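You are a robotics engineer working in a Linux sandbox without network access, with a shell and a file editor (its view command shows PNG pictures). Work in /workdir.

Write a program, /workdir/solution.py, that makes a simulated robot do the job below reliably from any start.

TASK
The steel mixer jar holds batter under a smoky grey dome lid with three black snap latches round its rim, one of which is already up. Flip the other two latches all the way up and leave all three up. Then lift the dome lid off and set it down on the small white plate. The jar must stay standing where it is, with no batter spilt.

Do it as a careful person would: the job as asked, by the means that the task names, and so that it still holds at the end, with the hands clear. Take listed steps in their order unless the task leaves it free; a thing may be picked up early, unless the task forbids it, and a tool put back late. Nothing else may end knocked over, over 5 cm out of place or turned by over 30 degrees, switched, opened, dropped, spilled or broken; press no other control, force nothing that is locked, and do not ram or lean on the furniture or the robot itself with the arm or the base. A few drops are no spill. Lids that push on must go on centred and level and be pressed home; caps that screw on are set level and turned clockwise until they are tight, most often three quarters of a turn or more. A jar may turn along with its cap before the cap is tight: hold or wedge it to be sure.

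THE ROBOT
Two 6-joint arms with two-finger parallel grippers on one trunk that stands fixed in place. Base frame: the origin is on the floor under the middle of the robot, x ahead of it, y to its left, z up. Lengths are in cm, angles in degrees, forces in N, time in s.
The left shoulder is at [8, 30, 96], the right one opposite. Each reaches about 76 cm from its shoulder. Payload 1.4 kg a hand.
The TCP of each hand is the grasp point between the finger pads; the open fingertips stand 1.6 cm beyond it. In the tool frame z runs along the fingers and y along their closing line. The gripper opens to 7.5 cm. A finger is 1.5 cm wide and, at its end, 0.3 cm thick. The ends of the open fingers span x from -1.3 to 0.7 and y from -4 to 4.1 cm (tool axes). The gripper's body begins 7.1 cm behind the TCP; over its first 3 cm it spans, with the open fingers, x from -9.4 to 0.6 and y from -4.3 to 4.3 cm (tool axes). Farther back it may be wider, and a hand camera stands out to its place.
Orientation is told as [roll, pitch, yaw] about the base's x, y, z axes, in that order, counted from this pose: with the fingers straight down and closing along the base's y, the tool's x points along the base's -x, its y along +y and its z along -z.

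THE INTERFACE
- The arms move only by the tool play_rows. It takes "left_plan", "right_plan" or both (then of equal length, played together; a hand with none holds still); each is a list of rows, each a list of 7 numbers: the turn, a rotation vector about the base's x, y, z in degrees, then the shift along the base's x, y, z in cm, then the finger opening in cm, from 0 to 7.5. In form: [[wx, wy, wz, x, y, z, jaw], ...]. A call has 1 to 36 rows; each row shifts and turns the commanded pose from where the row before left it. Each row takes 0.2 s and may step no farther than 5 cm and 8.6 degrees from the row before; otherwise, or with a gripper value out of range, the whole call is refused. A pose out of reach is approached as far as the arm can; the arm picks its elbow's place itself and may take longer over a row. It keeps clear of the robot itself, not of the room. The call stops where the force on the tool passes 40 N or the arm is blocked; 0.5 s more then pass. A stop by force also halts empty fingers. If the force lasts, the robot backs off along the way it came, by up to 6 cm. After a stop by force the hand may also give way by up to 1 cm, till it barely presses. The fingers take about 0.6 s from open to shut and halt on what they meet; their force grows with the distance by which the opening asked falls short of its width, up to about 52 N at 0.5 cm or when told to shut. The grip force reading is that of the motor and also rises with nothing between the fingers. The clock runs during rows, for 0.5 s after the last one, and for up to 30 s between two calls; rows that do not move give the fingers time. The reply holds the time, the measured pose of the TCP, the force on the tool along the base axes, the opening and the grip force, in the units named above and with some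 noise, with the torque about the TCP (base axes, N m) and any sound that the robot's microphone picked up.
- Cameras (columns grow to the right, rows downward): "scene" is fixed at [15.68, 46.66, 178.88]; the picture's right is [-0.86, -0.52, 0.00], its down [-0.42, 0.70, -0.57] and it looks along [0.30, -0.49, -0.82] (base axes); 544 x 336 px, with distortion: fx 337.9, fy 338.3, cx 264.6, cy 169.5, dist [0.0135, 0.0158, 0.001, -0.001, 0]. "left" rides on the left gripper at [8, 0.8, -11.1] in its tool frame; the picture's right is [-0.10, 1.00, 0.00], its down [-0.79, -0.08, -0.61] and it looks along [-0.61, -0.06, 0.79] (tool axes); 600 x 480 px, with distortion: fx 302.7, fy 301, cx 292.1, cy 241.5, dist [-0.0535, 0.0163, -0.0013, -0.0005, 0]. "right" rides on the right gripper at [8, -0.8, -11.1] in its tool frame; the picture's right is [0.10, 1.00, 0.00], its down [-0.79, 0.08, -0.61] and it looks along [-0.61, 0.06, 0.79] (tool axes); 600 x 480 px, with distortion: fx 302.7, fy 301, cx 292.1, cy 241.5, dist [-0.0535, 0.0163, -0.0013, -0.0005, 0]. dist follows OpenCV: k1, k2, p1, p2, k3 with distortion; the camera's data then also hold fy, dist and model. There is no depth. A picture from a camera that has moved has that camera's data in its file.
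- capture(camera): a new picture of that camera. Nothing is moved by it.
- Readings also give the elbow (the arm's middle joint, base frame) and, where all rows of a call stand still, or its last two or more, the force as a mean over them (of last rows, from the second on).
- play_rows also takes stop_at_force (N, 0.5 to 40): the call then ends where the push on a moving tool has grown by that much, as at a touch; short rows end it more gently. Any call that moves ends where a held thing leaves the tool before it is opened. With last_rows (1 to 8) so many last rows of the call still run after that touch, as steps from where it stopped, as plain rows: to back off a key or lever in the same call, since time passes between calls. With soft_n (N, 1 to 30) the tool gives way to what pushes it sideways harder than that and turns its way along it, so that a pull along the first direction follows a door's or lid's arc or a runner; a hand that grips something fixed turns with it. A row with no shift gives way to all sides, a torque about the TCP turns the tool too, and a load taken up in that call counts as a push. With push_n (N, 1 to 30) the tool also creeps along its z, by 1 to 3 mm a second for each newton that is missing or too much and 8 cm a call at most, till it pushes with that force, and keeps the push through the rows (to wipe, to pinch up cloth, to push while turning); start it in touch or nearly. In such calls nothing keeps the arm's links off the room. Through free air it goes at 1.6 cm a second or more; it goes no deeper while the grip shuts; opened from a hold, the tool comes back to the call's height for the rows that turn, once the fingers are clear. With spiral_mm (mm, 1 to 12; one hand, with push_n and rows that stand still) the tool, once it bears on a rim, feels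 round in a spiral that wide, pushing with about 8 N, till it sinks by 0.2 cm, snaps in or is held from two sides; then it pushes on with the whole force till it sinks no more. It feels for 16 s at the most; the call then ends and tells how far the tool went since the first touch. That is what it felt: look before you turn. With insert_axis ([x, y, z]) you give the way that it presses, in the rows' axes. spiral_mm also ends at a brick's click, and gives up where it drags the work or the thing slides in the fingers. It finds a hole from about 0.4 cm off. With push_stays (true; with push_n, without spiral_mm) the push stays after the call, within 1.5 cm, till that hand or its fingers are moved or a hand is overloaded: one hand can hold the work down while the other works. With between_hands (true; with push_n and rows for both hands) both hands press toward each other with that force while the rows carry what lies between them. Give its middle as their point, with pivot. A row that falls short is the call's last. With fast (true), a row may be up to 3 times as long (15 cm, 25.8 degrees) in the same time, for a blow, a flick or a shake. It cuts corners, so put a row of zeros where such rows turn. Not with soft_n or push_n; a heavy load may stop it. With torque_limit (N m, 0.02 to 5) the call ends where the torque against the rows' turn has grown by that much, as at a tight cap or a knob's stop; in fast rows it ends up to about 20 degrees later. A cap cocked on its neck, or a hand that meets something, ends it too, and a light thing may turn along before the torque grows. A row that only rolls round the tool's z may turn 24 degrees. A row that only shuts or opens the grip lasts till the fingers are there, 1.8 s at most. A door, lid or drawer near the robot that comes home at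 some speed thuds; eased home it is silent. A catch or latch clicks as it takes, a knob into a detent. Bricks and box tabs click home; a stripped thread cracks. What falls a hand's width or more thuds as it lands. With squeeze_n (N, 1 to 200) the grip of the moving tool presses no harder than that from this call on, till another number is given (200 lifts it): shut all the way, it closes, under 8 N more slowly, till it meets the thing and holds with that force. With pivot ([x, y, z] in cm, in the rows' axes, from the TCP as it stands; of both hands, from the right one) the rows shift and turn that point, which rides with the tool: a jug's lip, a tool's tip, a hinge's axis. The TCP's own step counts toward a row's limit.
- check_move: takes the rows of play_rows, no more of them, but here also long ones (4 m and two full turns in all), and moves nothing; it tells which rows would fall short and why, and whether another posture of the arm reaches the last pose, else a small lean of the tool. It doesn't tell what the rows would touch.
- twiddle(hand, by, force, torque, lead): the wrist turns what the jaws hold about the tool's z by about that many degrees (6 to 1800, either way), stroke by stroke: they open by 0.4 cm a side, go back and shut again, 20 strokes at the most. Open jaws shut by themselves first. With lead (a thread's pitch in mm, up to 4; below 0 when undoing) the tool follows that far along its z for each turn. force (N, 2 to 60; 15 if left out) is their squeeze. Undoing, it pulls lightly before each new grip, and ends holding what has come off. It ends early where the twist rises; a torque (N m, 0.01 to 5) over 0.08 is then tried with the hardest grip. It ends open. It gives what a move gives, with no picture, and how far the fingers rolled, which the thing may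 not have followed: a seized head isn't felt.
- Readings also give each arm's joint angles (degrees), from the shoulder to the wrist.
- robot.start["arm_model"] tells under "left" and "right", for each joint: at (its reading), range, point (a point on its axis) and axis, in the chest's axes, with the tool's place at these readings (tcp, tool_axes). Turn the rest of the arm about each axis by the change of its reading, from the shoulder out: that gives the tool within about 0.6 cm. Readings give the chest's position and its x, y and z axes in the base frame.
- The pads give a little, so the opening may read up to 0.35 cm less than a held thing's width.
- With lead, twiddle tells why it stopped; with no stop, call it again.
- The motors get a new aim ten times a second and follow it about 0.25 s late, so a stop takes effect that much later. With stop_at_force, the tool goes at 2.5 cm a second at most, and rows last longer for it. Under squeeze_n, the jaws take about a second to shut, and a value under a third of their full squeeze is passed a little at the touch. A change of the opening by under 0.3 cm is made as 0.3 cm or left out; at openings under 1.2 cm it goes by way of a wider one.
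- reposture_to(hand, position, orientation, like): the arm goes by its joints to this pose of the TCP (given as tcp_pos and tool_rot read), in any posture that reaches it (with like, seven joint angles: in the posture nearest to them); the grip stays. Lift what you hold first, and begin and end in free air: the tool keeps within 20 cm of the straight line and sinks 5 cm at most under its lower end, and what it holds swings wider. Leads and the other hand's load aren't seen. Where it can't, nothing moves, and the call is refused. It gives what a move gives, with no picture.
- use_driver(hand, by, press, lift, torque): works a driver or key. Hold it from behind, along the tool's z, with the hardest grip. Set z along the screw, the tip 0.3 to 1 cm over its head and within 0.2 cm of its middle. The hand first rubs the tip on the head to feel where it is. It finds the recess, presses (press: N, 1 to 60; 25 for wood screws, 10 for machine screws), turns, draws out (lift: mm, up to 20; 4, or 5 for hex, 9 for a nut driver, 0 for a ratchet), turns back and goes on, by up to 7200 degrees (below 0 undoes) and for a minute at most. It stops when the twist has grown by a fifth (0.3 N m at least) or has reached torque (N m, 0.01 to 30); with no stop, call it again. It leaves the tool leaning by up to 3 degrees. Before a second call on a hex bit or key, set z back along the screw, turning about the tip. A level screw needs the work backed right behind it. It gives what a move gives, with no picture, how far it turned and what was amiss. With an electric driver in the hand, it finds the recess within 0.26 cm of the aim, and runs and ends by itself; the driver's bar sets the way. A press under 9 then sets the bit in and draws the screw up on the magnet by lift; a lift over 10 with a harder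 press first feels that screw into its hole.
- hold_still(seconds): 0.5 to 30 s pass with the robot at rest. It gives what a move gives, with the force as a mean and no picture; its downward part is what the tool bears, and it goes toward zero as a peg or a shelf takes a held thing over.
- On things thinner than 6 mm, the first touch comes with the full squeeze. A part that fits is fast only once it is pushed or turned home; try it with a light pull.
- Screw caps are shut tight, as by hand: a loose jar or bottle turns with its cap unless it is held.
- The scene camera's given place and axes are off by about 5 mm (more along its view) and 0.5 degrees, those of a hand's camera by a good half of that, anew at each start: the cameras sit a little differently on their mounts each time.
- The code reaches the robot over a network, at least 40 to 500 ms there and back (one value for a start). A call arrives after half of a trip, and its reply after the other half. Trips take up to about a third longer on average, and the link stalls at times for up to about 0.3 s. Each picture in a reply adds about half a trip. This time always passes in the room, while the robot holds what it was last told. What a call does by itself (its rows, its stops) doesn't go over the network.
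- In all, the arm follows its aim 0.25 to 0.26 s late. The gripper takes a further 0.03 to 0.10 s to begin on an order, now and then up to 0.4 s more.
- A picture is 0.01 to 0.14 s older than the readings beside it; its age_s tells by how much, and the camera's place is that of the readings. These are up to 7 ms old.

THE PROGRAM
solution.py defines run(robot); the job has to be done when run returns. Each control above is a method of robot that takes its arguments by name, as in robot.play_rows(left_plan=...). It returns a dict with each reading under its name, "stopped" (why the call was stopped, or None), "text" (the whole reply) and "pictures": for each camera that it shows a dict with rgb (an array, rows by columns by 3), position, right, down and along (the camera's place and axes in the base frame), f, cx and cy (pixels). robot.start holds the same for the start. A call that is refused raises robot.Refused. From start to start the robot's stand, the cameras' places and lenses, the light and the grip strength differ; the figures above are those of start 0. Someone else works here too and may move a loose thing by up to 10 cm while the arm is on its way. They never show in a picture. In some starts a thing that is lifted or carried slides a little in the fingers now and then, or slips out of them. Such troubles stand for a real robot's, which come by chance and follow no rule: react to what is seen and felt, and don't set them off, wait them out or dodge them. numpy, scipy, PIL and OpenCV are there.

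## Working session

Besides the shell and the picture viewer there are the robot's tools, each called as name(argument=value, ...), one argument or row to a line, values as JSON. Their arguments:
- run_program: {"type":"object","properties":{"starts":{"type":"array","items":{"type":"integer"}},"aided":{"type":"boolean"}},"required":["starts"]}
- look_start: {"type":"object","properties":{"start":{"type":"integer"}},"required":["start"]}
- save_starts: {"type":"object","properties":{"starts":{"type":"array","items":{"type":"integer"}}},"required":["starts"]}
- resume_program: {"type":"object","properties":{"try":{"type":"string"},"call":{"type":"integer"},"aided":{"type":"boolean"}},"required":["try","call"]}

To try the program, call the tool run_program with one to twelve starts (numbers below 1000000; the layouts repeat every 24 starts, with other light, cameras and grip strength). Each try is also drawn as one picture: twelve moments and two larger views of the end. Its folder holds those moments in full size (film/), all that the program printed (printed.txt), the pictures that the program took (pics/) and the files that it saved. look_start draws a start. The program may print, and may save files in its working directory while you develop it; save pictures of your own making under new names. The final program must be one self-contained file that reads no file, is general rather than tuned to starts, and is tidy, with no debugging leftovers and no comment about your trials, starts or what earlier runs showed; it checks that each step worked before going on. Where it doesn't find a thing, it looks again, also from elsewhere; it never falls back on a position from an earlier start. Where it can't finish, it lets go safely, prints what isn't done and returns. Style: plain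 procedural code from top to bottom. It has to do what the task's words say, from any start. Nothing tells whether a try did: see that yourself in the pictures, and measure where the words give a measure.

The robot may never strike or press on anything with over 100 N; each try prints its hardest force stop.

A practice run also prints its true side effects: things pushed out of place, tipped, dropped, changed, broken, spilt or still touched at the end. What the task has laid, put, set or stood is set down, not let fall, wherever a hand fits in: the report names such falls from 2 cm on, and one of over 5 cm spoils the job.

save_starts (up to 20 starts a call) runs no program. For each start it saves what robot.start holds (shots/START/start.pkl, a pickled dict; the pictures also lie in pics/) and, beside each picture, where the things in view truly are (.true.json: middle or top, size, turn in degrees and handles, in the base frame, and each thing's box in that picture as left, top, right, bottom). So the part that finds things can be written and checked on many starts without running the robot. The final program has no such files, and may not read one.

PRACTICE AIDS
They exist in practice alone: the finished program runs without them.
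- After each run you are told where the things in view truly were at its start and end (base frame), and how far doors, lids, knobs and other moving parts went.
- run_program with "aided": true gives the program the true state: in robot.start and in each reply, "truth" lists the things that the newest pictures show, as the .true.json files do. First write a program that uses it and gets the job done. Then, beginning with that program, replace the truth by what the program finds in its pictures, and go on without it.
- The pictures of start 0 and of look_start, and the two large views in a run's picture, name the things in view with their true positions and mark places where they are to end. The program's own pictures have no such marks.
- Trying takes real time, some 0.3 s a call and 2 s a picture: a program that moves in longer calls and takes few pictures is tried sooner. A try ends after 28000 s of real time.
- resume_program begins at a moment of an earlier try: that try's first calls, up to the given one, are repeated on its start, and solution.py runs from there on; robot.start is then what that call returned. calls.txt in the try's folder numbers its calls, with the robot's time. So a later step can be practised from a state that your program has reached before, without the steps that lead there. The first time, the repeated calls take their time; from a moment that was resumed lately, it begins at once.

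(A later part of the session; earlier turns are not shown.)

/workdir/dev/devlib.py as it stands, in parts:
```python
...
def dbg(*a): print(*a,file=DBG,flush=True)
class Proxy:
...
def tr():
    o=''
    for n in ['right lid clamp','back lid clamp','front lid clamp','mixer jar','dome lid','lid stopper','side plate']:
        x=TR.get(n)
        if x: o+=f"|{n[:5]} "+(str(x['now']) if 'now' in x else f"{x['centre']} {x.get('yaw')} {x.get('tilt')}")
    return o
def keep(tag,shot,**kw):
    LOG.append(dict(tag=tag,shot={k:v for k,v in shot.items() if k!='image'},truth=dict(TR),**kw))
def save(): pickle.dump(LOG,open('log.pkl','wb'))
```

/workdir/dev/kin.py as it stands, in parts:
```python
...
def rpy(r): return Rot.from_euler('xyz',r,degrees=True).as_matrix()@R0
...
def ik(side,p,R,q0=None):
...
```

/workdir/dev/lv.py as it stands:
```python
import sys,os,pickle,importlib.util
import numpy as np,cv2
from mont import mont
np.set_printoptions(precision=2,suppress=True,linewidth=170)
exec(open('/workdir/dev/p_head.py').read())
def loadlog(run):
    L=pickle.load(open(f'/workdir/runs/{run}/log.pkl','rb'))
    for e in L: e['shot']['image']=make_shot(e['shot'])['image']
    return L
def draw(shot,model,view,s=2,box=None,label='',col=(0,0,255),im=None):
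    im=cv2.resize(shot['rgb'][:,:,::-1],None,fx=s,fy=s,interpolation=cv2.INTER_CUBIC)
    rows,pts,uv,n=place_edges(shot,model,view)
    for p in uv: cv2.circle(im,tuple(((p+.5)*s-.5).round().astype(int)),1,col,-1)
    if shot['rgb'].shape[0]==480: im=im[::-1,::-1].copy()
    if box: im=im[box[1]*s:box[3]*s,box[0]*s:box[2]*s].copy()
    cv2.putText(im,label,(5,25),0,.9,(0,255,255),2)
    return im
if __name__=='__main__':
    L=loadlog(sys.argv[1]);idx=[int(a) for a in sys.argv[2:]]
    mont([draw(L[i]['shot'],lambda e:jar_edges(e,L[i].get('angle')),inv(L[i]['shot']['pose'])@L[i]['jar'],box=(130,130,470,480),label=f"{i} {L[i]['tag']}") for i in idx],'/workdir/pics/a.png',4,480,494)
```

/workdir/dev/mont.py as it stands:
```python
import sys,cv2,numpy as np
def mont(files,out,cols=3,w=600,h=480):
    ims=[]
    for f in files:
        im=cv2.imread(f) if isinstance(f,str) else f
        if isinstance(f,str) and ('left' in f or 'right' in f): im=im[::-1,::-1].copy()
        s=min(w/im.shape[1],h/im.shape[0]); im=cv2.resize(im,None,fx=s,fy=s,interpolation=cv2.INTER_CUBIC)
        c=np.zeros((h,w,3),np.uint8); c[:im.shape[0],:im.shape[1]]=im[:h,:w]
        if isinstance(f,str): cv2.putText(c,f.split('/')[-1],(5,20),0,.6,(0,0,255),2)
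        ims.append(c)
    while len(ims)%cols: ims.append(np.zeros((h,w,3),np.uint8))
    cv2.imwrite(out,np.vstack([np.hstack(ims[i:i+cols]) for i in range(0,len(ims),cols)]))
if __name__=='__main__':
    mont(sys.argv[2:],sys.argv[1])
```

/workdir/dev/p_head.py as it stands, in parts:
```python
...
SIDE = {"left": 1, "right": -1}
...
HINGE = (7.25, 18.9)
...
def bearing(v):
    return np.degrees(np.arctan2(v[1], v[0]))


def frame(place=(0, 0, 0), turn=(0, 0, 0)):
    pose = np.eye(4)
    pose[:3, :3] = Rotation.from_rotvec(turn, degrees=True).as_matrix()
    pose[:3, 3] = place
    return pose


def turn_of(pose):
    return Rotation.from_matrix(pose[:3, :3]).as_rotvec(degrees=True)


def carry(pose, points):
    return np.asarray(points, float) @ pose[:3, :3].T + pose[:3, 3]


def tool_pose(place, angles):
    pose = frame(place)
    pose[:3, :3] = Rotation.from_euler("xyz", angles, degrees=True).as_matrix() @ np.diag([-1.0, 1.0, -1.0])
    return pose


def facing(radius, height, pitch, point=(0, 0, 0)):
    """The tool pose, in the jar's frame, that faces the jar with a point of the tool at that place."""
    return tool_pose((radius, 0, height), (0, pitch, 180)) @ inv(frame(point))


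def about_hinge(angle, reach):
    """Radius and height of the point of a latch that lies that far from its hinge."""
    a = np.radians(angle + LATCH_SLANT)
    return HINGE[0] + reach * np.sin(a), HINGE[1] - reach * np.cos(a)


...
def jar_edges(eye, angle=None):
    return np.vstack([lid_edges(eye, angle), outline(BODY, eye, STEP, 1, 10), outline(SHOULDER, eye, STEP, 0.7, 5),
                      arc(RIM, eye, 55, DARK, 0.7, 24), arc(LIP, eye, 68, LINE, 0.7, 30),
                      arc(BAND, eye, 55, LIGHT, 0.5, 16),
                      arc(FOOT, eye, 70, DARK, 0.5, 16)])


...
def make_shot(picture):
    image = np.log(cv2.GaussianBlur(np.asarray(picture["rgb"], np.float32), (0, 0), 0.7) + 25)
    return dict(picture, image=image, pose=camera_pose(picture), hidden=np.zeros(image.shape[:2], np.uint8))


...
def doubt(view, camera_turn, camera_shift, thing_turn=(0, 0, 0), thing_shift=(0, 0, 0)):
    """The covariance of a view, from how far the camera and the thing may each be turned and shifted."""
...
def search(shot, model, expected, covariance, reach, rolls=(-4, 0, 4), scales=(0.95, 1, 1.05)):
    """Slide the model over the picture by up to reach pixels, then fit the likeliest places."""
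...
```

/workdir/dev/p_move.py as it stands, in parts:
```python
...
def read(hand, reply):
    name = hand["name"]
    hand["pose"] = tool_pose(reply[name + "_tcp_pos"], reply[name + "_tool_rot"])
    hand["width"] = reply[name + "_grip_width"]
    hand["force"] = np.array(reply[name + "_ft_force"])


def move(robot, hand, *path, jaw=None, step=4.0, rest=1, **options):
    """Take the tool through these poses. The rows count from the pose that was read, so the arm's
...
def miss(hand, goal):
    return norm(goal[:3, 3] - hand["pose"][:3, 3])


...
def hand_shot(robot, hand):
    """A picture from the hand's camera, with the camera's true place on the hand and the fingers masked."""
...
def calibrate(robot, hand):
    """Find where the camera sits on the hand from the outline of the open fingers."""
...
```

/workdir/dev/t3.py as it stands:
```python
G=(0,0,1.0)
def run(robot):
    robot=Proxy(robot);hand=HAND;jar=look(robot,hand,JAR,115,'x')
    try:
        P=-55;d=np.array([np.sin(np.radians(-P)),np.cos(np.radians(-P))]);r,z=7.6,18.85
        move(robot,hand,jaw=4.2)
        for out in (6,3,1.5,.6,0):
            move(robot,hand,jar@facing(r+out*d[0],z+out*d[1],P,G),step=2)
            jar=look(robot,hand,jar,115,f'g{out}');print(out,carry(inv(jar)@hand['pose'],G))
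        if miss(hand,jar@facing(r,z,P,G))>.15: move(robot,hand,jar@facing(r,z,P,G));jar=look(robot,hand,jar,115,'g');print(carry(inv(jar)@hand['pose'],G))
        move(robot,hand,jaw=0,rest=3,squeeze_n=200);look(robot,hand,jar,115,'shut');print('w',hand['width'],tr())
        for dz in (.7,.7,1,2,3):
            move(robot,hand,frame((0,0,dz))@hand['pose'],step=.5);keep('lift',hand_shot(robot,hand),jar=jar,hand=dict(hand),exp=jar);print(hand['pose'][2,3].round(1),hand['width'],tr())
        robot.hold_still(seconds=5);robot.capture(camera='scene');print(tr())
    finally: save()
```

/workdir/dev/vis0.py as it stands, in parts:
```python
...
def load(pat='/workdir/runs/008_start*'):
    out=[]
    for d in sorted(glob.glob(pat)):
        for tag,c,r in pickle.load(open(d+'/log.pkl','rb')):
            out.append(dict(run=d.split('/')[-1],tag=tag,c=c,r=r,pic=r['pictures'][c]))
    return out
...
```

```bash
cd /workdir/dev
grep -v capture ../runs/013_start2/dbg.txt | tail -7 | cut -c1-150; cat > k1.py <<'E'
from kin import *
np.set_printoptions(precision=0,suppress=True,linewidth=170)
def t(side,p,R):
    q,e=ik(side,np.array(p,float),R,[0,10,0,100,0,60,0]);return ('ok ' if e<.05 else 'NO ')+str(q[[0,1,3,4,5,6]])
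u=lambda a:np.array([np.cos(np.radians(a)),np.sin(np.radians(a)),0])
for ax in ((56,-4),(61,1),(66,-4)):
    for pitch in (-45,-50,-55,-62):
        print(ax,pitch,[t('left',np.r_[ax,z]+8.4*u(121),rpy([0,pitch,-59])) for z in (110,114)])
for pl in ((44,27),(44,22),(49,27),(44,37),(54,32)):
    for yaw in (-59,-40,-20,0):
        print(pl,yaw,[t('left',np.r_[pl,z]-8.4*u(yaw),rpy([0,-52,yaw])) for z in (94,113)])
Rz=lambda a:Rot.from_rotvec([0,0,a],degrees=True).as_matrix()
for ax in ((56,-4),(61,1),(56,1)):
    print(ax,[t('left',np.r_[ax,105]+11*u(121),rpy([0,-95,-59])@Rz(a)) for a in (0,90,-90)])
E
python k1.py; python - <<'E'
import sys;sys.path.insert(0,'/workdir/dev')
from mont import mont
import pickle,glob
ims=[[r for t,c,r in pickle.load(open(d+'/log.pkl','rb')) if c=='scene'][0]['pictures']['scene']['rgb'][:,:,::-1].copy() for d in sorted(glob.glob('/workdir/runs/008*'))[:9]]
mont(ims,'/workdir/pics/a.png',3,660,408)
E
```

```text
shut q 0.5 hinge [ 52.7    7.54 109.17] turn [-2.13  1.67 -0.02] az 118.2 tool in jar [ 8.29  0.   19.34]
  #17 l 101.6 3 [52.26, 8.63, 109.6] [-4.6, -55.5, -58.2] F [-7.0, 0.8, -5.6] w 2.02 50.3  
  #19 l 102.9 3 [52.3, 8.65, 109.66] [-5.1, -54.8, -57.9] F [-8.3, 1.8, -8.7] w 2.02 49.7  
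  #21 l 104.5 4 [52.45, 8.7, 109.83] [-5.8, -53.7, -57.3] F [-12.3, 1.7, -12.2] w 2.02 50.0  
  #23 l 106.4 6 [52.11, 8.71, 112.71] [-5.8, -54.0, -57.0] F [-5.0, 0.1, -4.8] w 2.02 49.2  ['heard: pop']
  #25 l 108.0 8 [52.08, 8.65, 114.87] [-4.1, -55.1, -58.3] F [-4.1, 1.6, -2.7] w 2.02 50.1  
  #27 hold_still
(56, -4) -45 ['NO [ 25.  48.  14.  78.  67. -25.]', 'NO [ 25.  45.  14.  77.  67. -24.]']
(56, -4) -50 ['ok [ 24.  34.  42.  59.  64. -24.]', 'NO [ 24.  45.  14.  75.  64. -23.]']
(56, -4) -55 ['ok [ 23.  28.  56.  47.  62. -22.]', 'ok [ 23.  35.  34.  62.  62. -22.]']
(56, -4) -62 ['ok [ 22.  21.  71.  32.  58. -19.]', 'ok [ 22.  24.  57.  42.  58. -19.]']
(61, 1) -45 ['NO [ 17.  50.  14.  75.  62. -30.]', 'NO [ 17.  47.  14.  74.  62. -29.]']
(61, 1) -50 ['NO [ 16.  50.  14.  73.  59. -30.]', 'NO [ 16.  47.  14.  72.  59. -28.]']
(61, 1) -55 ['ok [ 15.  41.  34.  60.  56. -29.]', 'NO [ 15.  47.  14.  70.  56. -27.]']
(61, 1) -62 ['ok [ 14.  31.  56.  40.  51. -25.]', 'ok [ 14.  38.  34.  55.  51. -25.]']
(66, -4) -45 ['NO [ 21.  54.  14.  62.  65. -25.]', 'NO [ 21.  51.  14.  61.  65. -24.]']
(66, -4) -50 ['NO [ 20.  55.  14.  60.  62. -24.]', 'NO [ 20.  51.  14.  59.  62. -22.]']
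(66, -4) -55 ['NO [ 19.  55.  14.  57.  59. -23.]', 'NO [ 19.  52.  14.  57.  59. -21.]']
(66, -4) -62 ['NO [ 18.  56.  14.  53.  55. -21.]', 'NO [ 18.  53.  14.  53.  55. -19.]']
(44, 27) -59 ['ok [-25.   9. 111.  52.  38. -80.]', 'NO [-24.   8.  70.  88.  39. -75.]']
(44, 27) -40 ['ok [-21. -10. 132.  26.  46. -48.]', 'ok [-21.  -7.  86.  70.  46. -48.]']
(44, 27) -20 ['ok [-10. -25. 145.  11.  67. -19.]', 'ok [-10. -21.  99.  54.  67. -19.]']
(44, 27) 0 ['ok [  9. -29. 148.   9.  97.   5.]', 'ok [  9. -24. 102.  51.  97.   5.]']
(44, 22) -59 ['ok [-16.   2. 119.  40.  40. -66.]', 'ok [-16.   6.  71.  85.  40. -66.]']
(44, 22) -40 ['ok [-10. -15. 137.  18.  53. -36.]', 'ok [-10. -12.  91.  62.  53. -36.]']
(44, 22) -20 ['ok [  4. -26. 147.   8.  78. -10.]', 'ok [  4. -22. 100.  51.  78. -10.]']
(44, 22) 0 ['ok [ 23. -24. 146.   9. 108.  14.]', 'ok [ 23. -21. 100.  52. 108.  14.]']
(49, 27) -59 ['ok [-21.  17. 101.  50.  39. -75.]', 'NO [-21.  19.  56.  88.  39. -71.]']
(49, 27) -40 ['ok [-18.   0. 123.  22.  48. -44.]', 'ok [-18.   2.  78.  66.  48. -44.]']
(49, 27) -20 ['ok [ -8. -12. 137.   6.  69. -18.]', 'ok [ -8. -11.  93.  50.  69. -18.]']
(49, 27) 0 ['ok [  7. -15. 140.   3.  96.   4.]', 'ok [  7. -15.  96.  47.  96.   4.]']
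(44, 37) -59 ['ok [ -39.   25.   90.   75.   39. -103.]', 'NO [-37.  13.  67.  88.  38. -85.]']
(44, 37) -40 ['ok [-39.   5. 115.  45.  39. -72.]', 'NO [-39.   8.  69.  88.  39. -71.]']
(44, 37) -20 ['ok [-33. -13. 136.  20.  51. -40.]', 'ok [-33. -11.  90.  64.  51. -40.]']
(44, 37) 0 ['ok [-20. -25. 146.   9.  74. -13.]', 'ok [-20. -22. 100.  52.  74. -13.]']
(54, 32) -59 ['ok [-25.  33.  78.  62.  38. -81.]', 'NO [-25.  31.  41.  88.  38. -71.]']
(54, 32) -40 ['ok [-23.  14. 107.  29.  46. -50.]', 'ok [-23.  19.  56.  75.  46. -50.]']
(54, 32) -20 ['ok [-16.   2. 124.   8.  63. -24.]', 'ok [-16.   2.  80.  52.  63. -24.]']
(54, 32) 0 ['ok [ -4.  -4. 131.   1.  87.  -2.]', 'ok [-4. -5. 88. 45. 87. -2.]']
(56, -4) ['ok [ 16.  15. 123. -55.  47.   5.]', 'ok [ 22.  17. 133. -67.  53. -86.]', 'ok [ 12.  28. 118. -63.  43.  95.]']
(61, 1) ['ok [  7.  23. 113. -54.  38.   6.]', 'ok [ 12.  23. 125. -66.  43. -85.]', 'ok [  4.  35. 106. -59.  35.  97.]']
(56, 1) ['ok [  8.  14. 126. -57.  39.   6.]', 'ok [ 13.  15. 137. -69.  45. -85.]', 'ok [  4.  27. 120. -65.  36.  97.]']
```

View /workdir/pics/a.png

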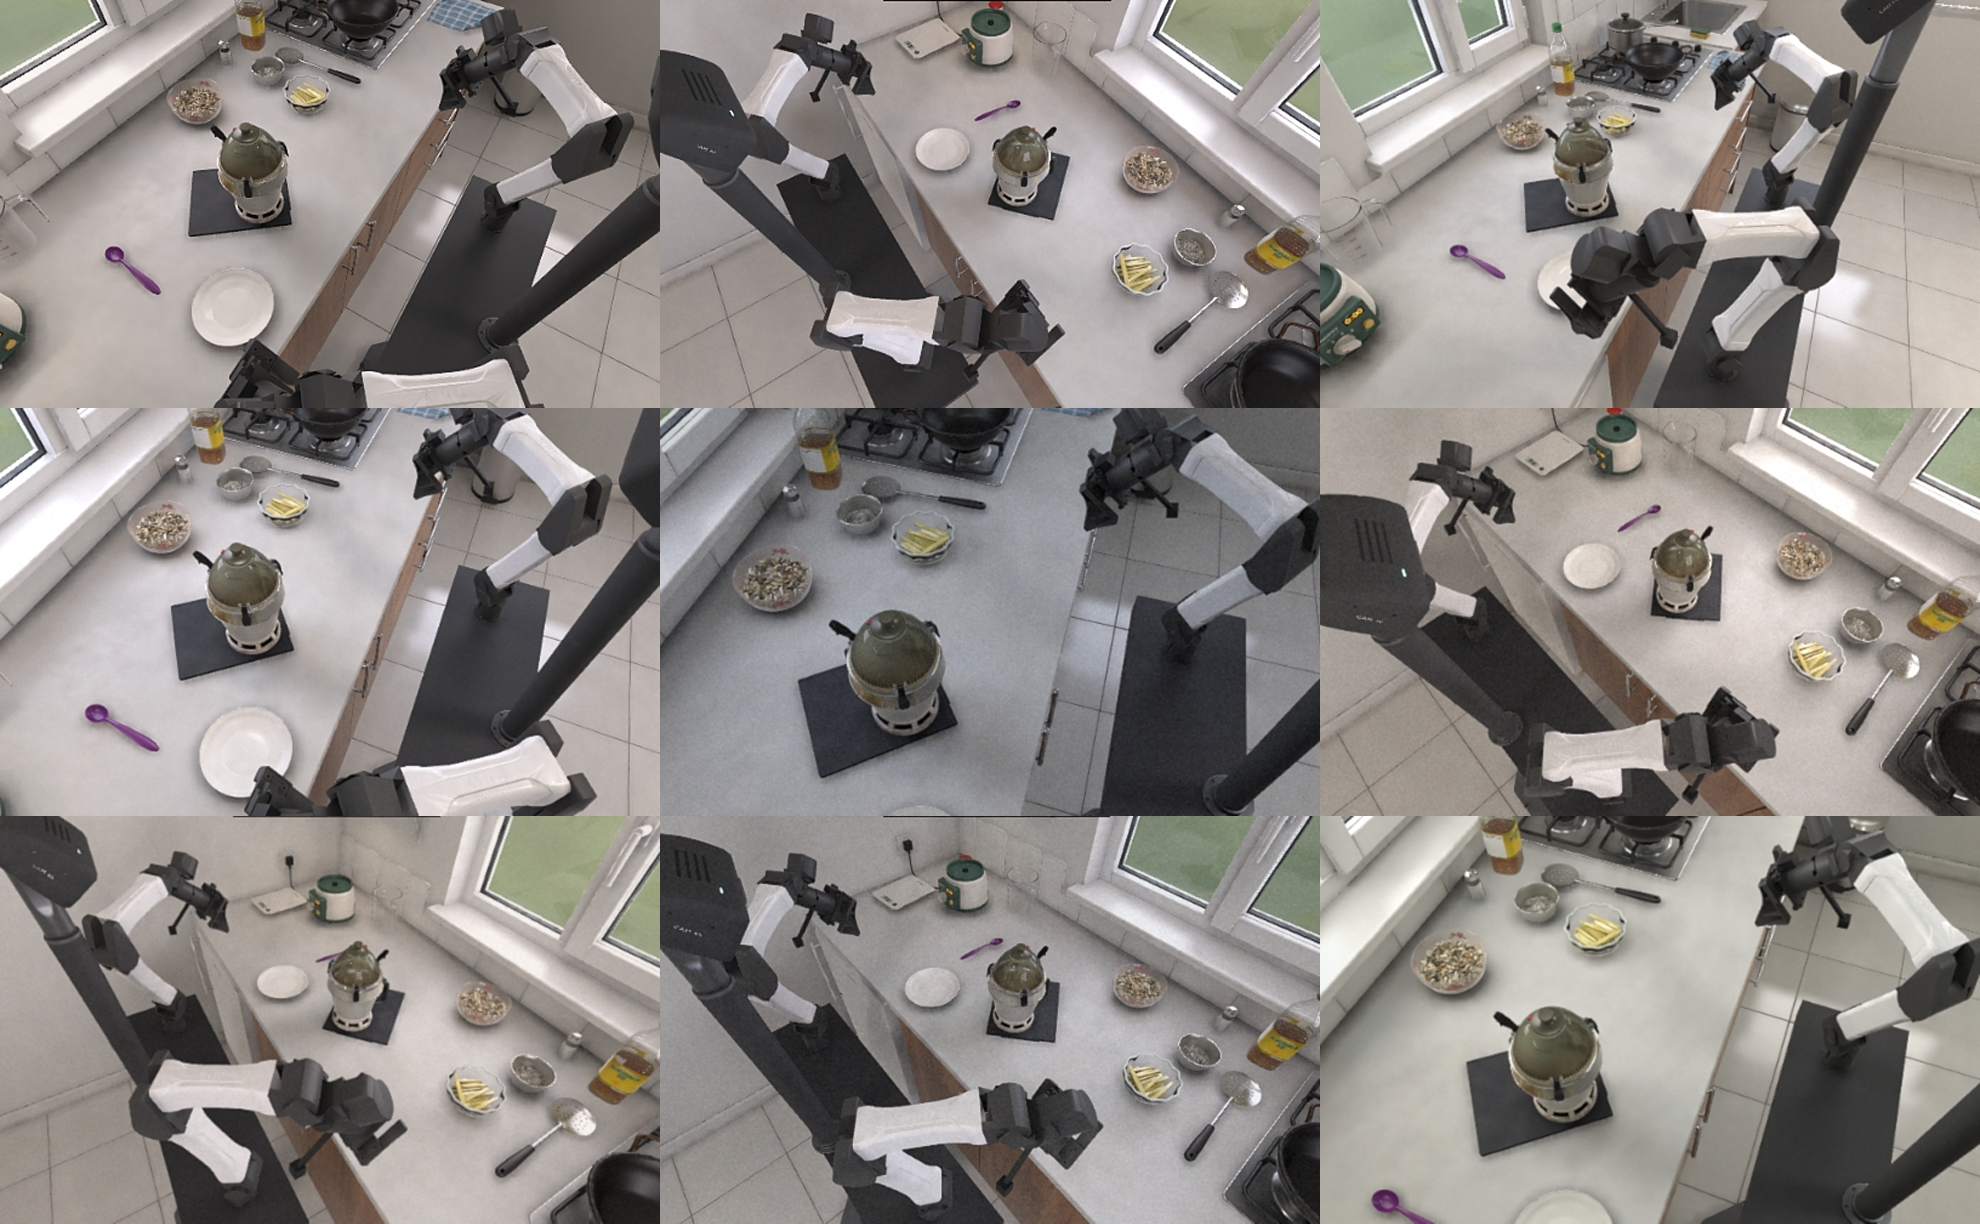

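```bash
cd /workdir/dev; python lv.py 013_start2 2 6 7 12
```

```text
(no output)
```

View /workdir/pics/a.png

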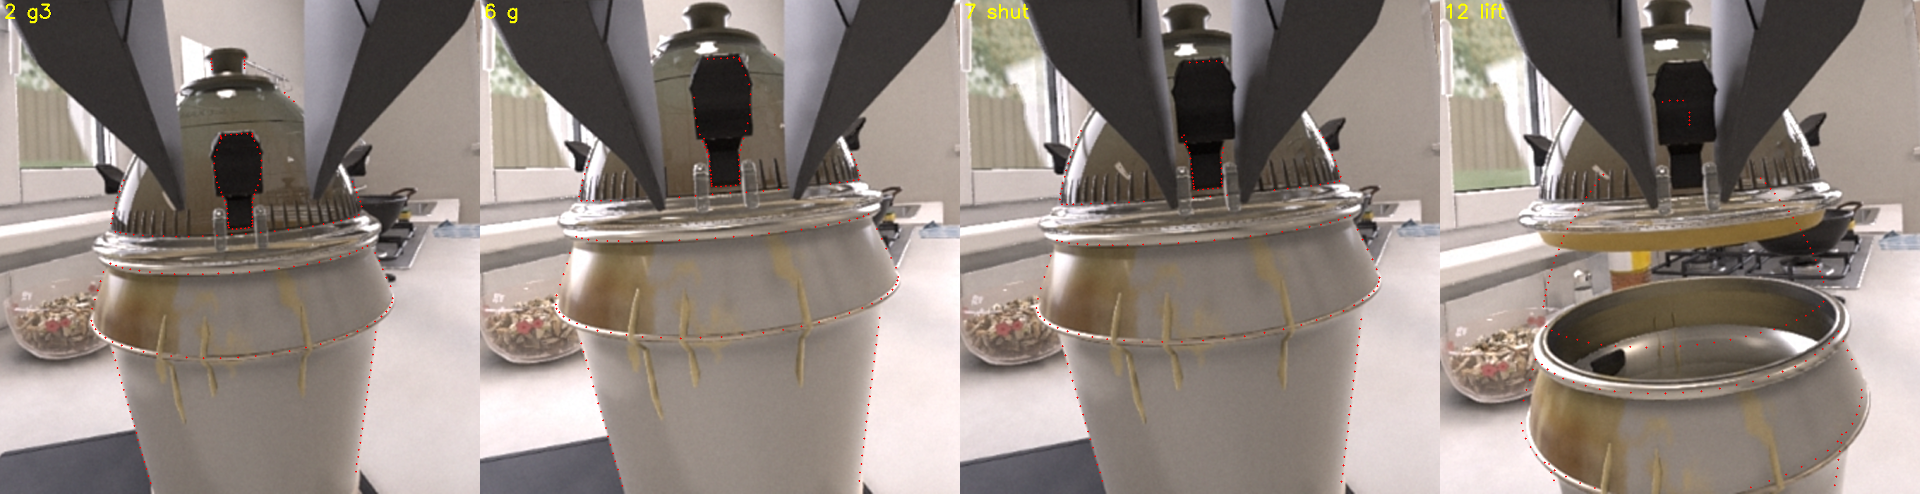

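```bash
cd /workdir/dev; python - <<'E'
s=open('p_head.py').read()
s=s.replace('''def facing(radius, height, pitch, point=(0, 0, 0)):''','''def facing(radius, height, pitch, point=(0, 0, 0), roll=0):''').replace("(0, pitch, 180)) @ inv(frame(point))","(0, pitch, 180)) @ frame(turn=(0, 0, roll)) @ inv(frame(point))")
open('p_head.py','w').write(s)
E
cat > t4.py <<'E'
PINCH=(-0.1,0,1.0);TIP=(-0.15,0,1.5);G=(0,0,1.0)
def look(robot,hand,jar,angle,tag,reach=30,yaw=2):
    shot=hand_shot(robot,hand);exp=inv(shot['pose'])@jar
    q,view=search(shot,lambda eye:jar_edges(eye,angle),exp,doubt(exp,3,1,(0,0,yaw),(1,1,.3)),reach)
    new=shot['pose']@view
    keep(tag,shot,jar=new,exp=jar,hand=dict(hand),angle=angle)
    dbg(tag,'q',round(q,2),'hinge',carry(new,(7.25,0,18.9)),'turn',turn_of(new@frame(turn=(0,0,-bearing(new[:2,0])))),'az',round(bearing(new[:2,0]),1),'tool in jar',(inv(new)@hand['pose'])[:3,3])
    return new
def home(s): return tool_pose((32,33*s,110),(0,-30,-20*s))
def latch(robot,hand,name,jar):
    s=SIDE[hand['name']];A=lambda:TR[name]['now'];o=[]
    move(robot,hand,jar@facing(21,21,-60));jar=look(robot,hand,jar,0,'far',70)
    r,z=about_hinge(0,3.65)
    move(robot,hand,jar@facing(r+5,z,-85,PINCH),jaw=3.6)
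    for out in (2.5,1,0):
        jar=look(robot,hand,jar,0,f'pre{out}')
        move(robot,hand,jar@facing(r+out,z,-85,PINCH),step=1)
    for k in range(4):
        jar=look(robot,hand,jar,0,'at');goal=jar@facing(r,z,-85,PINCH);dbg('miss',jar[:3,:3].T@(hand['pose']-goal)[:3,3])
        if miss(hand,goal)<.22 or k==3: break
        move(robot,hand,goal)
    move(robot,hand,jaw=0,rest=2,squeeze_n=200);o.append(hand['width'])
    grip=inv(jar)@hand['pose'];H=frame((HINGE[0],0,HINGE[1]))
    for a in (10,20,30):
        move(robot,hand,*[jar@H@frame(turn=(0,-b,0))@inv(H)@grip for b in (a-5,a)])
        jar=look(robot,hand,jar,None,f'turn{a}');e=(inv(jar)@hand['pose']@inv(grip)@H)[:3,3]-H[:3,3];dbg('   hinge err',e,A(),TR['dome lid']['tilt']);o.append((A(),TR['dome lid']['tilt']))
    move(robot,hand,jaw=3.6,rest=1)
    move(robot,hand,jar@frame((4,0,0))@inv(jar)@hand['pose'],jar@facing(14,14.5,-90,TIP,90*s))
    jar=look(robot,hand,jar,A(),'rolled')
    move(robot,hand,jar@facing(11.5,14.5,-90,TIP,90*s),jaw=0,squeeze_n=10)
    jar=look(robot,hand,jar,A(),'low')
    move(robot,hand,jar@facing(9.5,14.5,-90,TIP,90*s),step=1)
    for a0,a1 in ((20,50),(55,85),(90,105),(110,115),(115,115)):
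        move(robot,hand,*[jar@facing(*about_hinge(a,3.7),-90,TIP,90*s) for a in range(a0,a1+1,5)])
        jar=look(robot,hand,jar,None,f'arc{a1}');t=carry(inv(jar)@hand['pose'],TIP)
        a=np.degrees(np.arctan2(t[0]-7.25,18.9-t[2]))-19.5;o.append(f"{a:.0f}/{A():.0f}@{np.hypot(t[0]-7.25,t[2]-18.9):.1f},{t[1]:.1f}")
        if a>111: break
    move(robot,hand,jar@facing(14,20,-90,TIP,90*s))
    jar=look(robot,hand,jar,A(),'off')
    move(robot,hand,jar@facing(18,22,-60),jaw=7.5)
    jar=look(robot,hand,jar,A(),'after');print(name[:4],*o,A())
    return jar
def run(robot):
    robot=Proxy(robot);hands={}
    try:
        for h,s in SIDE.items():
            hand=hands[h]=dict(name=h,jaw=7.5);read(hand,robot.start)
            up=hand['pose'].copy();up[2,3]=103;up[0,3]=min(up[0,3],28)
            move(robot,hand,up,home(s),rest=2);calibrate(robot,hand);keep('home',hand_shot(robot,hand),who=dict(hand))
        keep('scene',make_shot(robot.capture(camera='scene')['pictures']['scene']))
        dbg(robot.check_move(left_plan=[[0,0,0,10,0,0,7.5],[0,0,0,40,0,20,7.5]]));dbg(robot.check_move(left_plan=[[0,0,0,10,0,0,7.5]]))
        j=TR['mixer jar']['centre'];c=(j[0]-1.4,j[1]+.3,90.8)
        for h,name in (('right','back lid clamp'),('left','right lid clamp')):
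            s=SIDE[h];jar=latch(robot,hands[h],name,frame(c,(0,0,121*s)))
            if h=='right': move(robot,hands[h],home(s))
        hand=hands['left'];P=-55 if c[0]<58 else -61;d=np.array([np.sin(np.radians(-P)),np.cos(np.radians(-P))]);r,z=7.6,18.85
        move(robot,hand,jaw=4.2)
        for out in (5,2.5,1,0):
            move(robot,hand,jar@facing(r+out*d[0],z+out*d[1],P,G),step=2)
            jar=look(robot,hand,jar,115,f'g{out}')
        if miss(hand,jar@facing(r,z,P,G))>.2: move(robot,hand,jar@facing(r,z,P,G));jar=look(robot,hand,jar,115,'g')
        move(robot,hand,jaw=0,rest=2,squeeze_n=200);jar=look(robot,hand,jar,115,'shut');print('w',hand['width'],carry(inv(jar)@hand['pose'],G))
        held=inv(hand['pose'])@jar;z0=hand['pose'][2,3]
        def snap(tag): keep(tag,hand_shot(robot,hand),jar=hand['pose']@held,hand=dict(hand),exp=hand['pose']@held,angle=115);dbg(tag,hand['width'])
        for k in range(6):
            move(robot,hand,frame((0,0,1.5 if k==0 else 1))@hand['pose'],step=.5)
            if hand['pose'][2,3]>z0+2.5: break
        snap('lifted');print('lifted',k,(hand['pose'][2,3]-z0).round(1),hand['width'],tr())
        pl=np.array(TR['side plate']['centre']);zl=(hand['pose']@held)[2,3]
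        over=lambda z:frame((pl[0],pl[1],z),(0,0,155))@inv(held)
        move(robot,hand,over(zl),step=2);snap('over');pl=np.array(TR['side plate']['centre'])
        for h in (8,4,2):
            move(robot,hand,over(91-16.4+h),step=2);snap(f'h{h}');pl=np.array(TR['side plate']['centre'])
        for k in range(4):
            move(robot,hand,frame((0,0,-1))@hand['pose'],step=.5);snap('down');print('  down',hand['pose'][2,3].round(2),hand['force'],TR['dome lid']['centre'],TR['dome lid']['tilt'])
        move(robot,hand,jaw=4.5,rest=2);snap('open')
        move(robot,hand,hand['pose']@frame((0,0,-8)),step=2);snap('away')
        move(robot,hand,home(1),jaw=7.5);snap('end');keep('scene',make_shot(robot.capture(camera='scene')['pictures']['scene']))
    finally: save()
E
cat p_head.py p_move.py devlib.py t4.py > ../solution.py; python -m py_compile ../solution.py
```

```text
(no output)
```

run_program(
  starts=[0,1],
  aided=true,
)

```text
start 0: the program ran to its end; ended at 120 s after 125 calls; force stops 0; side effects: none; picture: runs/014_start0/film.png
truly, at the start (base frame, cm): back lid clamp middle [56.7, -5.9, 107.8], turned to -0.0 degrees (shut 0.0, open 115.0); right lid clamp middle [56.8, 8.0, 107.8], turned to -0.0 degrees (shut 0.0, open 115.0); mixer jar middle [62.4, 0.7, 99.4], turned -13.0 degrees; side plate middle [49.0, 27.0, 91.0], turned -90.0 degrees; right pot cupboard door middle [38.9, -32.4, 51.0], turned to 0.0 degrees (shut 0.0, open 108.0); potato stick middle [69.0, -37.5, 93.3], turned 58.0 degrees; potato stick middle [71.1, -40.5, 92.9], turned -2.0 degrees; potato stick middle [70.6, -42.3, 92.2], turned -17.0 degrees; potato stick middle [71.9, -38.3, 92.3], turned -23.0 degrees; left pot cupboard door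 middle [38.9, 12.4, 51.0], turned to 0.0 degrees (shut 0.0, open 108.0); scalloped glass bowl middle [72.0, -39.5, 92.6], turned -90.0 degrees; potato stick middle [71.7, -43.5, 92.5], turned -5.0 degrees; potato stick middle [73.9, -36.1, 92.1], turned -26.0 degrees; potato stick middle [74.1, -38.2, 92.3], turned -21.0 degrees
truly, at the end (base frame, cm): back lid clamp middle [50.0, 17.9, 95.7], turned to 113.9 degrees (shut 0.0, open 115.0); right lid clamp middle [42.3, 30.6, 94.7], turned to 114.5 degrees (shut 0.0, open 115.0); mixer jar middle [62.3, 0.5, 99.4], turned -10.0 degrees; lid stopper middle [50.1, 27.0, 101.1], turned 19.0 degrees; dome lid middle [50.0, 26.6, 95.6], turned 19.0 degrees; side plate middle [49.6, 27.3, 91.0], turned -95.0 degrees; front lid clamp middle [57.4, 31.1, 95.2], turned to 114.0 degrees (shut 0.0, open 115.0); potato stick middle [69.0, -37.5, 93.3], turned 58.0 degrees; potato stick middle [71.1, -40.5, 92.9], turned -2.0 degrees; potato stick middle [70.6, -42.3, 92.2], turned -17.0 degrees; potato stick middle [71.9, -38.3, 92.3], turned -23.0 degrees; potato stick middle [71.9, -39.2, 92.1], turned -20.0 degrees; potato stick middle [71.3, -41.3, 91.9], turned -15.0 degrees; scalloped glass bowl middle [72.0, -39.5, 92.6], turned -90.0 degrees; potato stick middle [71.7, -43.5, 92.5], turned -5.0 degrees; potato stick middle [72.5, -40.5, 92.1], turned -19.0 degrees
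truly, parts that move: back lid clamp turns from 0 (shut) to 115 (open) degrees: -0 at the start, -0 to 115 on the way, 113.9 at the end; right lid clamp turns from 0 (shut) to 115 (open) degrees: -0 at the start, -0 to 115 on the way, 114.5 at the end; right pot cupboard door turns from 0 (shut) to 108 (open) degrees: 0 at the start, 0 to 0 on the way, 0 at the end; left pot cupboard door turns from 0 (shut) to 108 (open) degrees: 0 at the start, 0 to 0 on the way, 0 at the end; front lid clamp turns from 0 (shut) to 115 (open) degrees: 114.8 at the start, 114 to 114.8 on the way, 114 at the end
back 1.52 (8.4, 0) (18.7, 0) (28.0, 0) 34/46@3.8,-0.1 80/84@3.8,0.1 103/105@3.8,0.1 113/115@3.7,-0.0 115.0
righ 1.52 (8.2, 0) (19.4, 0) (28.9, 0) 25/40@4.1,-0.1 88/94@4.4,0.5 108/114@4.2,-0.1 110/115@3.7,-0.2 117/115@3.6,-0.1 115.0
w 2.04 [ 7.47 -0.01 18.89]
lifted 3 3.1 2.04 |right 114.6|back  114.7|front 114.2|mixer [62.3, 0.5, 99.4] -10.0 0|dome  [60.7, 0.9, 114.5] -10.0 3|lid s [61.2, 0.8, 119.9] -10.0 3|side  [49.0, 27.0, 91.0] -90.0 0
  down 95.76 [-1.4  1.8  1.8] [49.5, 26.8, 96.2] 6
  down 95.47 [-1.8  0.6  3.3] [49.9, 26.7, 96.2] 4
  down 95.06 [-2.8  0.1  3.4] [50.0, 26.6, 96.0] 3
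  down 94.2 [-3.7  1.   0.6] [50.1, 26.6, 95.6] 4

start 1: the program ran to its end; ended at 119 s after 123 calls; force stops 0; side effects: none; picture: runs/014_start1/film.png
truly, at the start (base frame, cm): back lid clamp middle [51.7, -10.9, 107.8], turned to -0.0 degrees (shut 0.0, open 115.0); right lid clamp middle [51.8, 3.0, 107.8], turned to -0.0 degrees (shut 0.0, open 115.0); mixer jar middle [57.4, -4.3, 99.4], turned -13.0 degrees; side plate middle [44.0, 22.0, 91.0], turned -90.0 degrees; potato stick middle [64.0, -42.5, 93.3], turned 58.0 degrees; purple spoon middle [69.9, 27.2, 90.7], turned -6.0 degrees; dome lid middle [56.0, -4.0, 111.7], turned -13.0 degrees; potato stick middle [65.6, -47.3, 92.2], turned -17.0 degrees; potato stick middle [66.1, -45.5, 92.9], turned -2.0 degrees; lid stopper middle [56.3, -4.1, 117.1], turned -13.0 degrees; potato stick middle [66.7, -48.5, 92.5], turned -5.0 degrees; potato stick middle [66.3, -46.3, 91.9], turned -15.0 degrees
truly, at the end (base frame, cm): back lid clamp middle [44.7, 13.3, 95.2], turned to 114.2 degrees (shut 0.0, open 115.0); right lid clamp middle [36.6, 25.8, 94.9], turned to 114.1 degrees (shut 0.0, open 115.0); mixer jar middle [57.5, -4.4, 99.4], turned -11.0 degrees; lid stopper middle [44.5, 22.1, 101.1], turned 21.0 degrees; dome lid middle [44.4, 22.0, 95.6], turned 21.0 degrees; front lid clamp middle [51.7, 26.7, 95.4], turned to 113.5 degrees (shut 0.0, open 115.0); side plate middle [44.0, 22.0, 91.0], turned -90.0 degrees; potato stick middle [64.0, -42.5, 93.3], turned 58.0 degrees; potato stick middle [66.1, -45.5, 92.9], turned -2.0 degrees; potato stick middle [66.9, -43.3, 92.3], turned -23.0 degrees; potato stick middle [65.6, -47.3, 92.2], turned -17.0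 degrees; potato stick middle [66.9, -44.2, 92.1], turned -20.0 degrees; potato stick middle [67.6, -41.8, 92.0], turned -22.0 degrees; scalloped glass bowl middle [67.0, -44.5, 92.6], turned -90.0 degrees; potato stick middle [66.3, -46.3, 91.9], turned -15.0 degrees; potato stick middle [67.5, -45.5, 92.1], turned -19.0 degrees
truly, parts that move: back lid clamp turns from 0 (shut) to 115 (open) degrees: -0 at the start, -0 to 115 on the way, 114.2 at the end; right lid clamp turns from 0 (shut) to 115 (open) degrees: -0 at the start, -0 to 115 on the way, 114.1 at the end; front lid clamp turns from 0 (shut) to 115 (open) degrees: 114.8 at the start, 113.5 to 114.8 on the way, 113.5 at the end
back 1.57 (2.2, 0) (12.1, 0) (21.1, 0) 27/34@4.4,-0.0 92/95@3.7,0.2 102/105@3.8,0.2 113/115@3.6,0.1 115.0
righ 1.51 (3.6, 0) (14.9, 1) (24.7, 0) 25/40@4.1,-0.2 97/102@4.0,-0.3 104/109@3.8,-0.2 110/115@3.4,0.1 110/115@3.4,0.1 115.0
w 2.03 [ 7.66 -0.01 18.71]
lifted 3 3.0 2.03 |right 114.9|back  114.7|front 114.3|mixer [57.5, -4.4, 99.4] -11.0 0|dome  [55.7, -3.8, 114.4] -10.0 1|lid s [56.0, -3.8, 119.9] -10.0 1|side  [44.0, 22.0, 91.0] -90.0 0
  down 95.15 [0.2 0.2 1.8] [43.7, 21.9, 98.6] 5
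  down 94.23 [-0.3  0.5  0.3] [43.7, 21.9, 97.6] 5
  down 93.19 [-0.3  1.1  1.1] [43.8, 21.9, 96.6] 5
  down 92.42 [0.8 1.8 0.6] [44.0, 21.9, 96.0] 6
```

```bash
cd /workdir; ls; ls dev runs
```

```text
__pycache__
dev
pics
runs
shots
solution.py
start0
dev:
F.pkl
M.pkl
M1.pkl
S.pkl
b1.py
ba.py
ba2.py
core.py
devlib.py
e1.py
e2.py
e3.py
e4.py
e5.py
e6.py
ev.py
fing.py
k1.py
kin.py
lib0.py
lib1.py
lv.py
mkset.py
mkstate.py
mont.py
p_head.py
p_move.py
poses.pkl
set.pkl
t1.py
t2.py
t3.py
t4.py
tlook.py
v1.py
v2.py
v3.py
v4.py
vis0.py

runs:
003_start2
004_start0
005_start2
006_start2
007_start2
008_start0
008_start1
008_start11
008_start2
008_start22
008_start4
008_start5
008_start7
008_start8
008_start9
009_start2
010_start2
011_start2
012_start0
012_start2
013_start2
014_start0
014_start1
```

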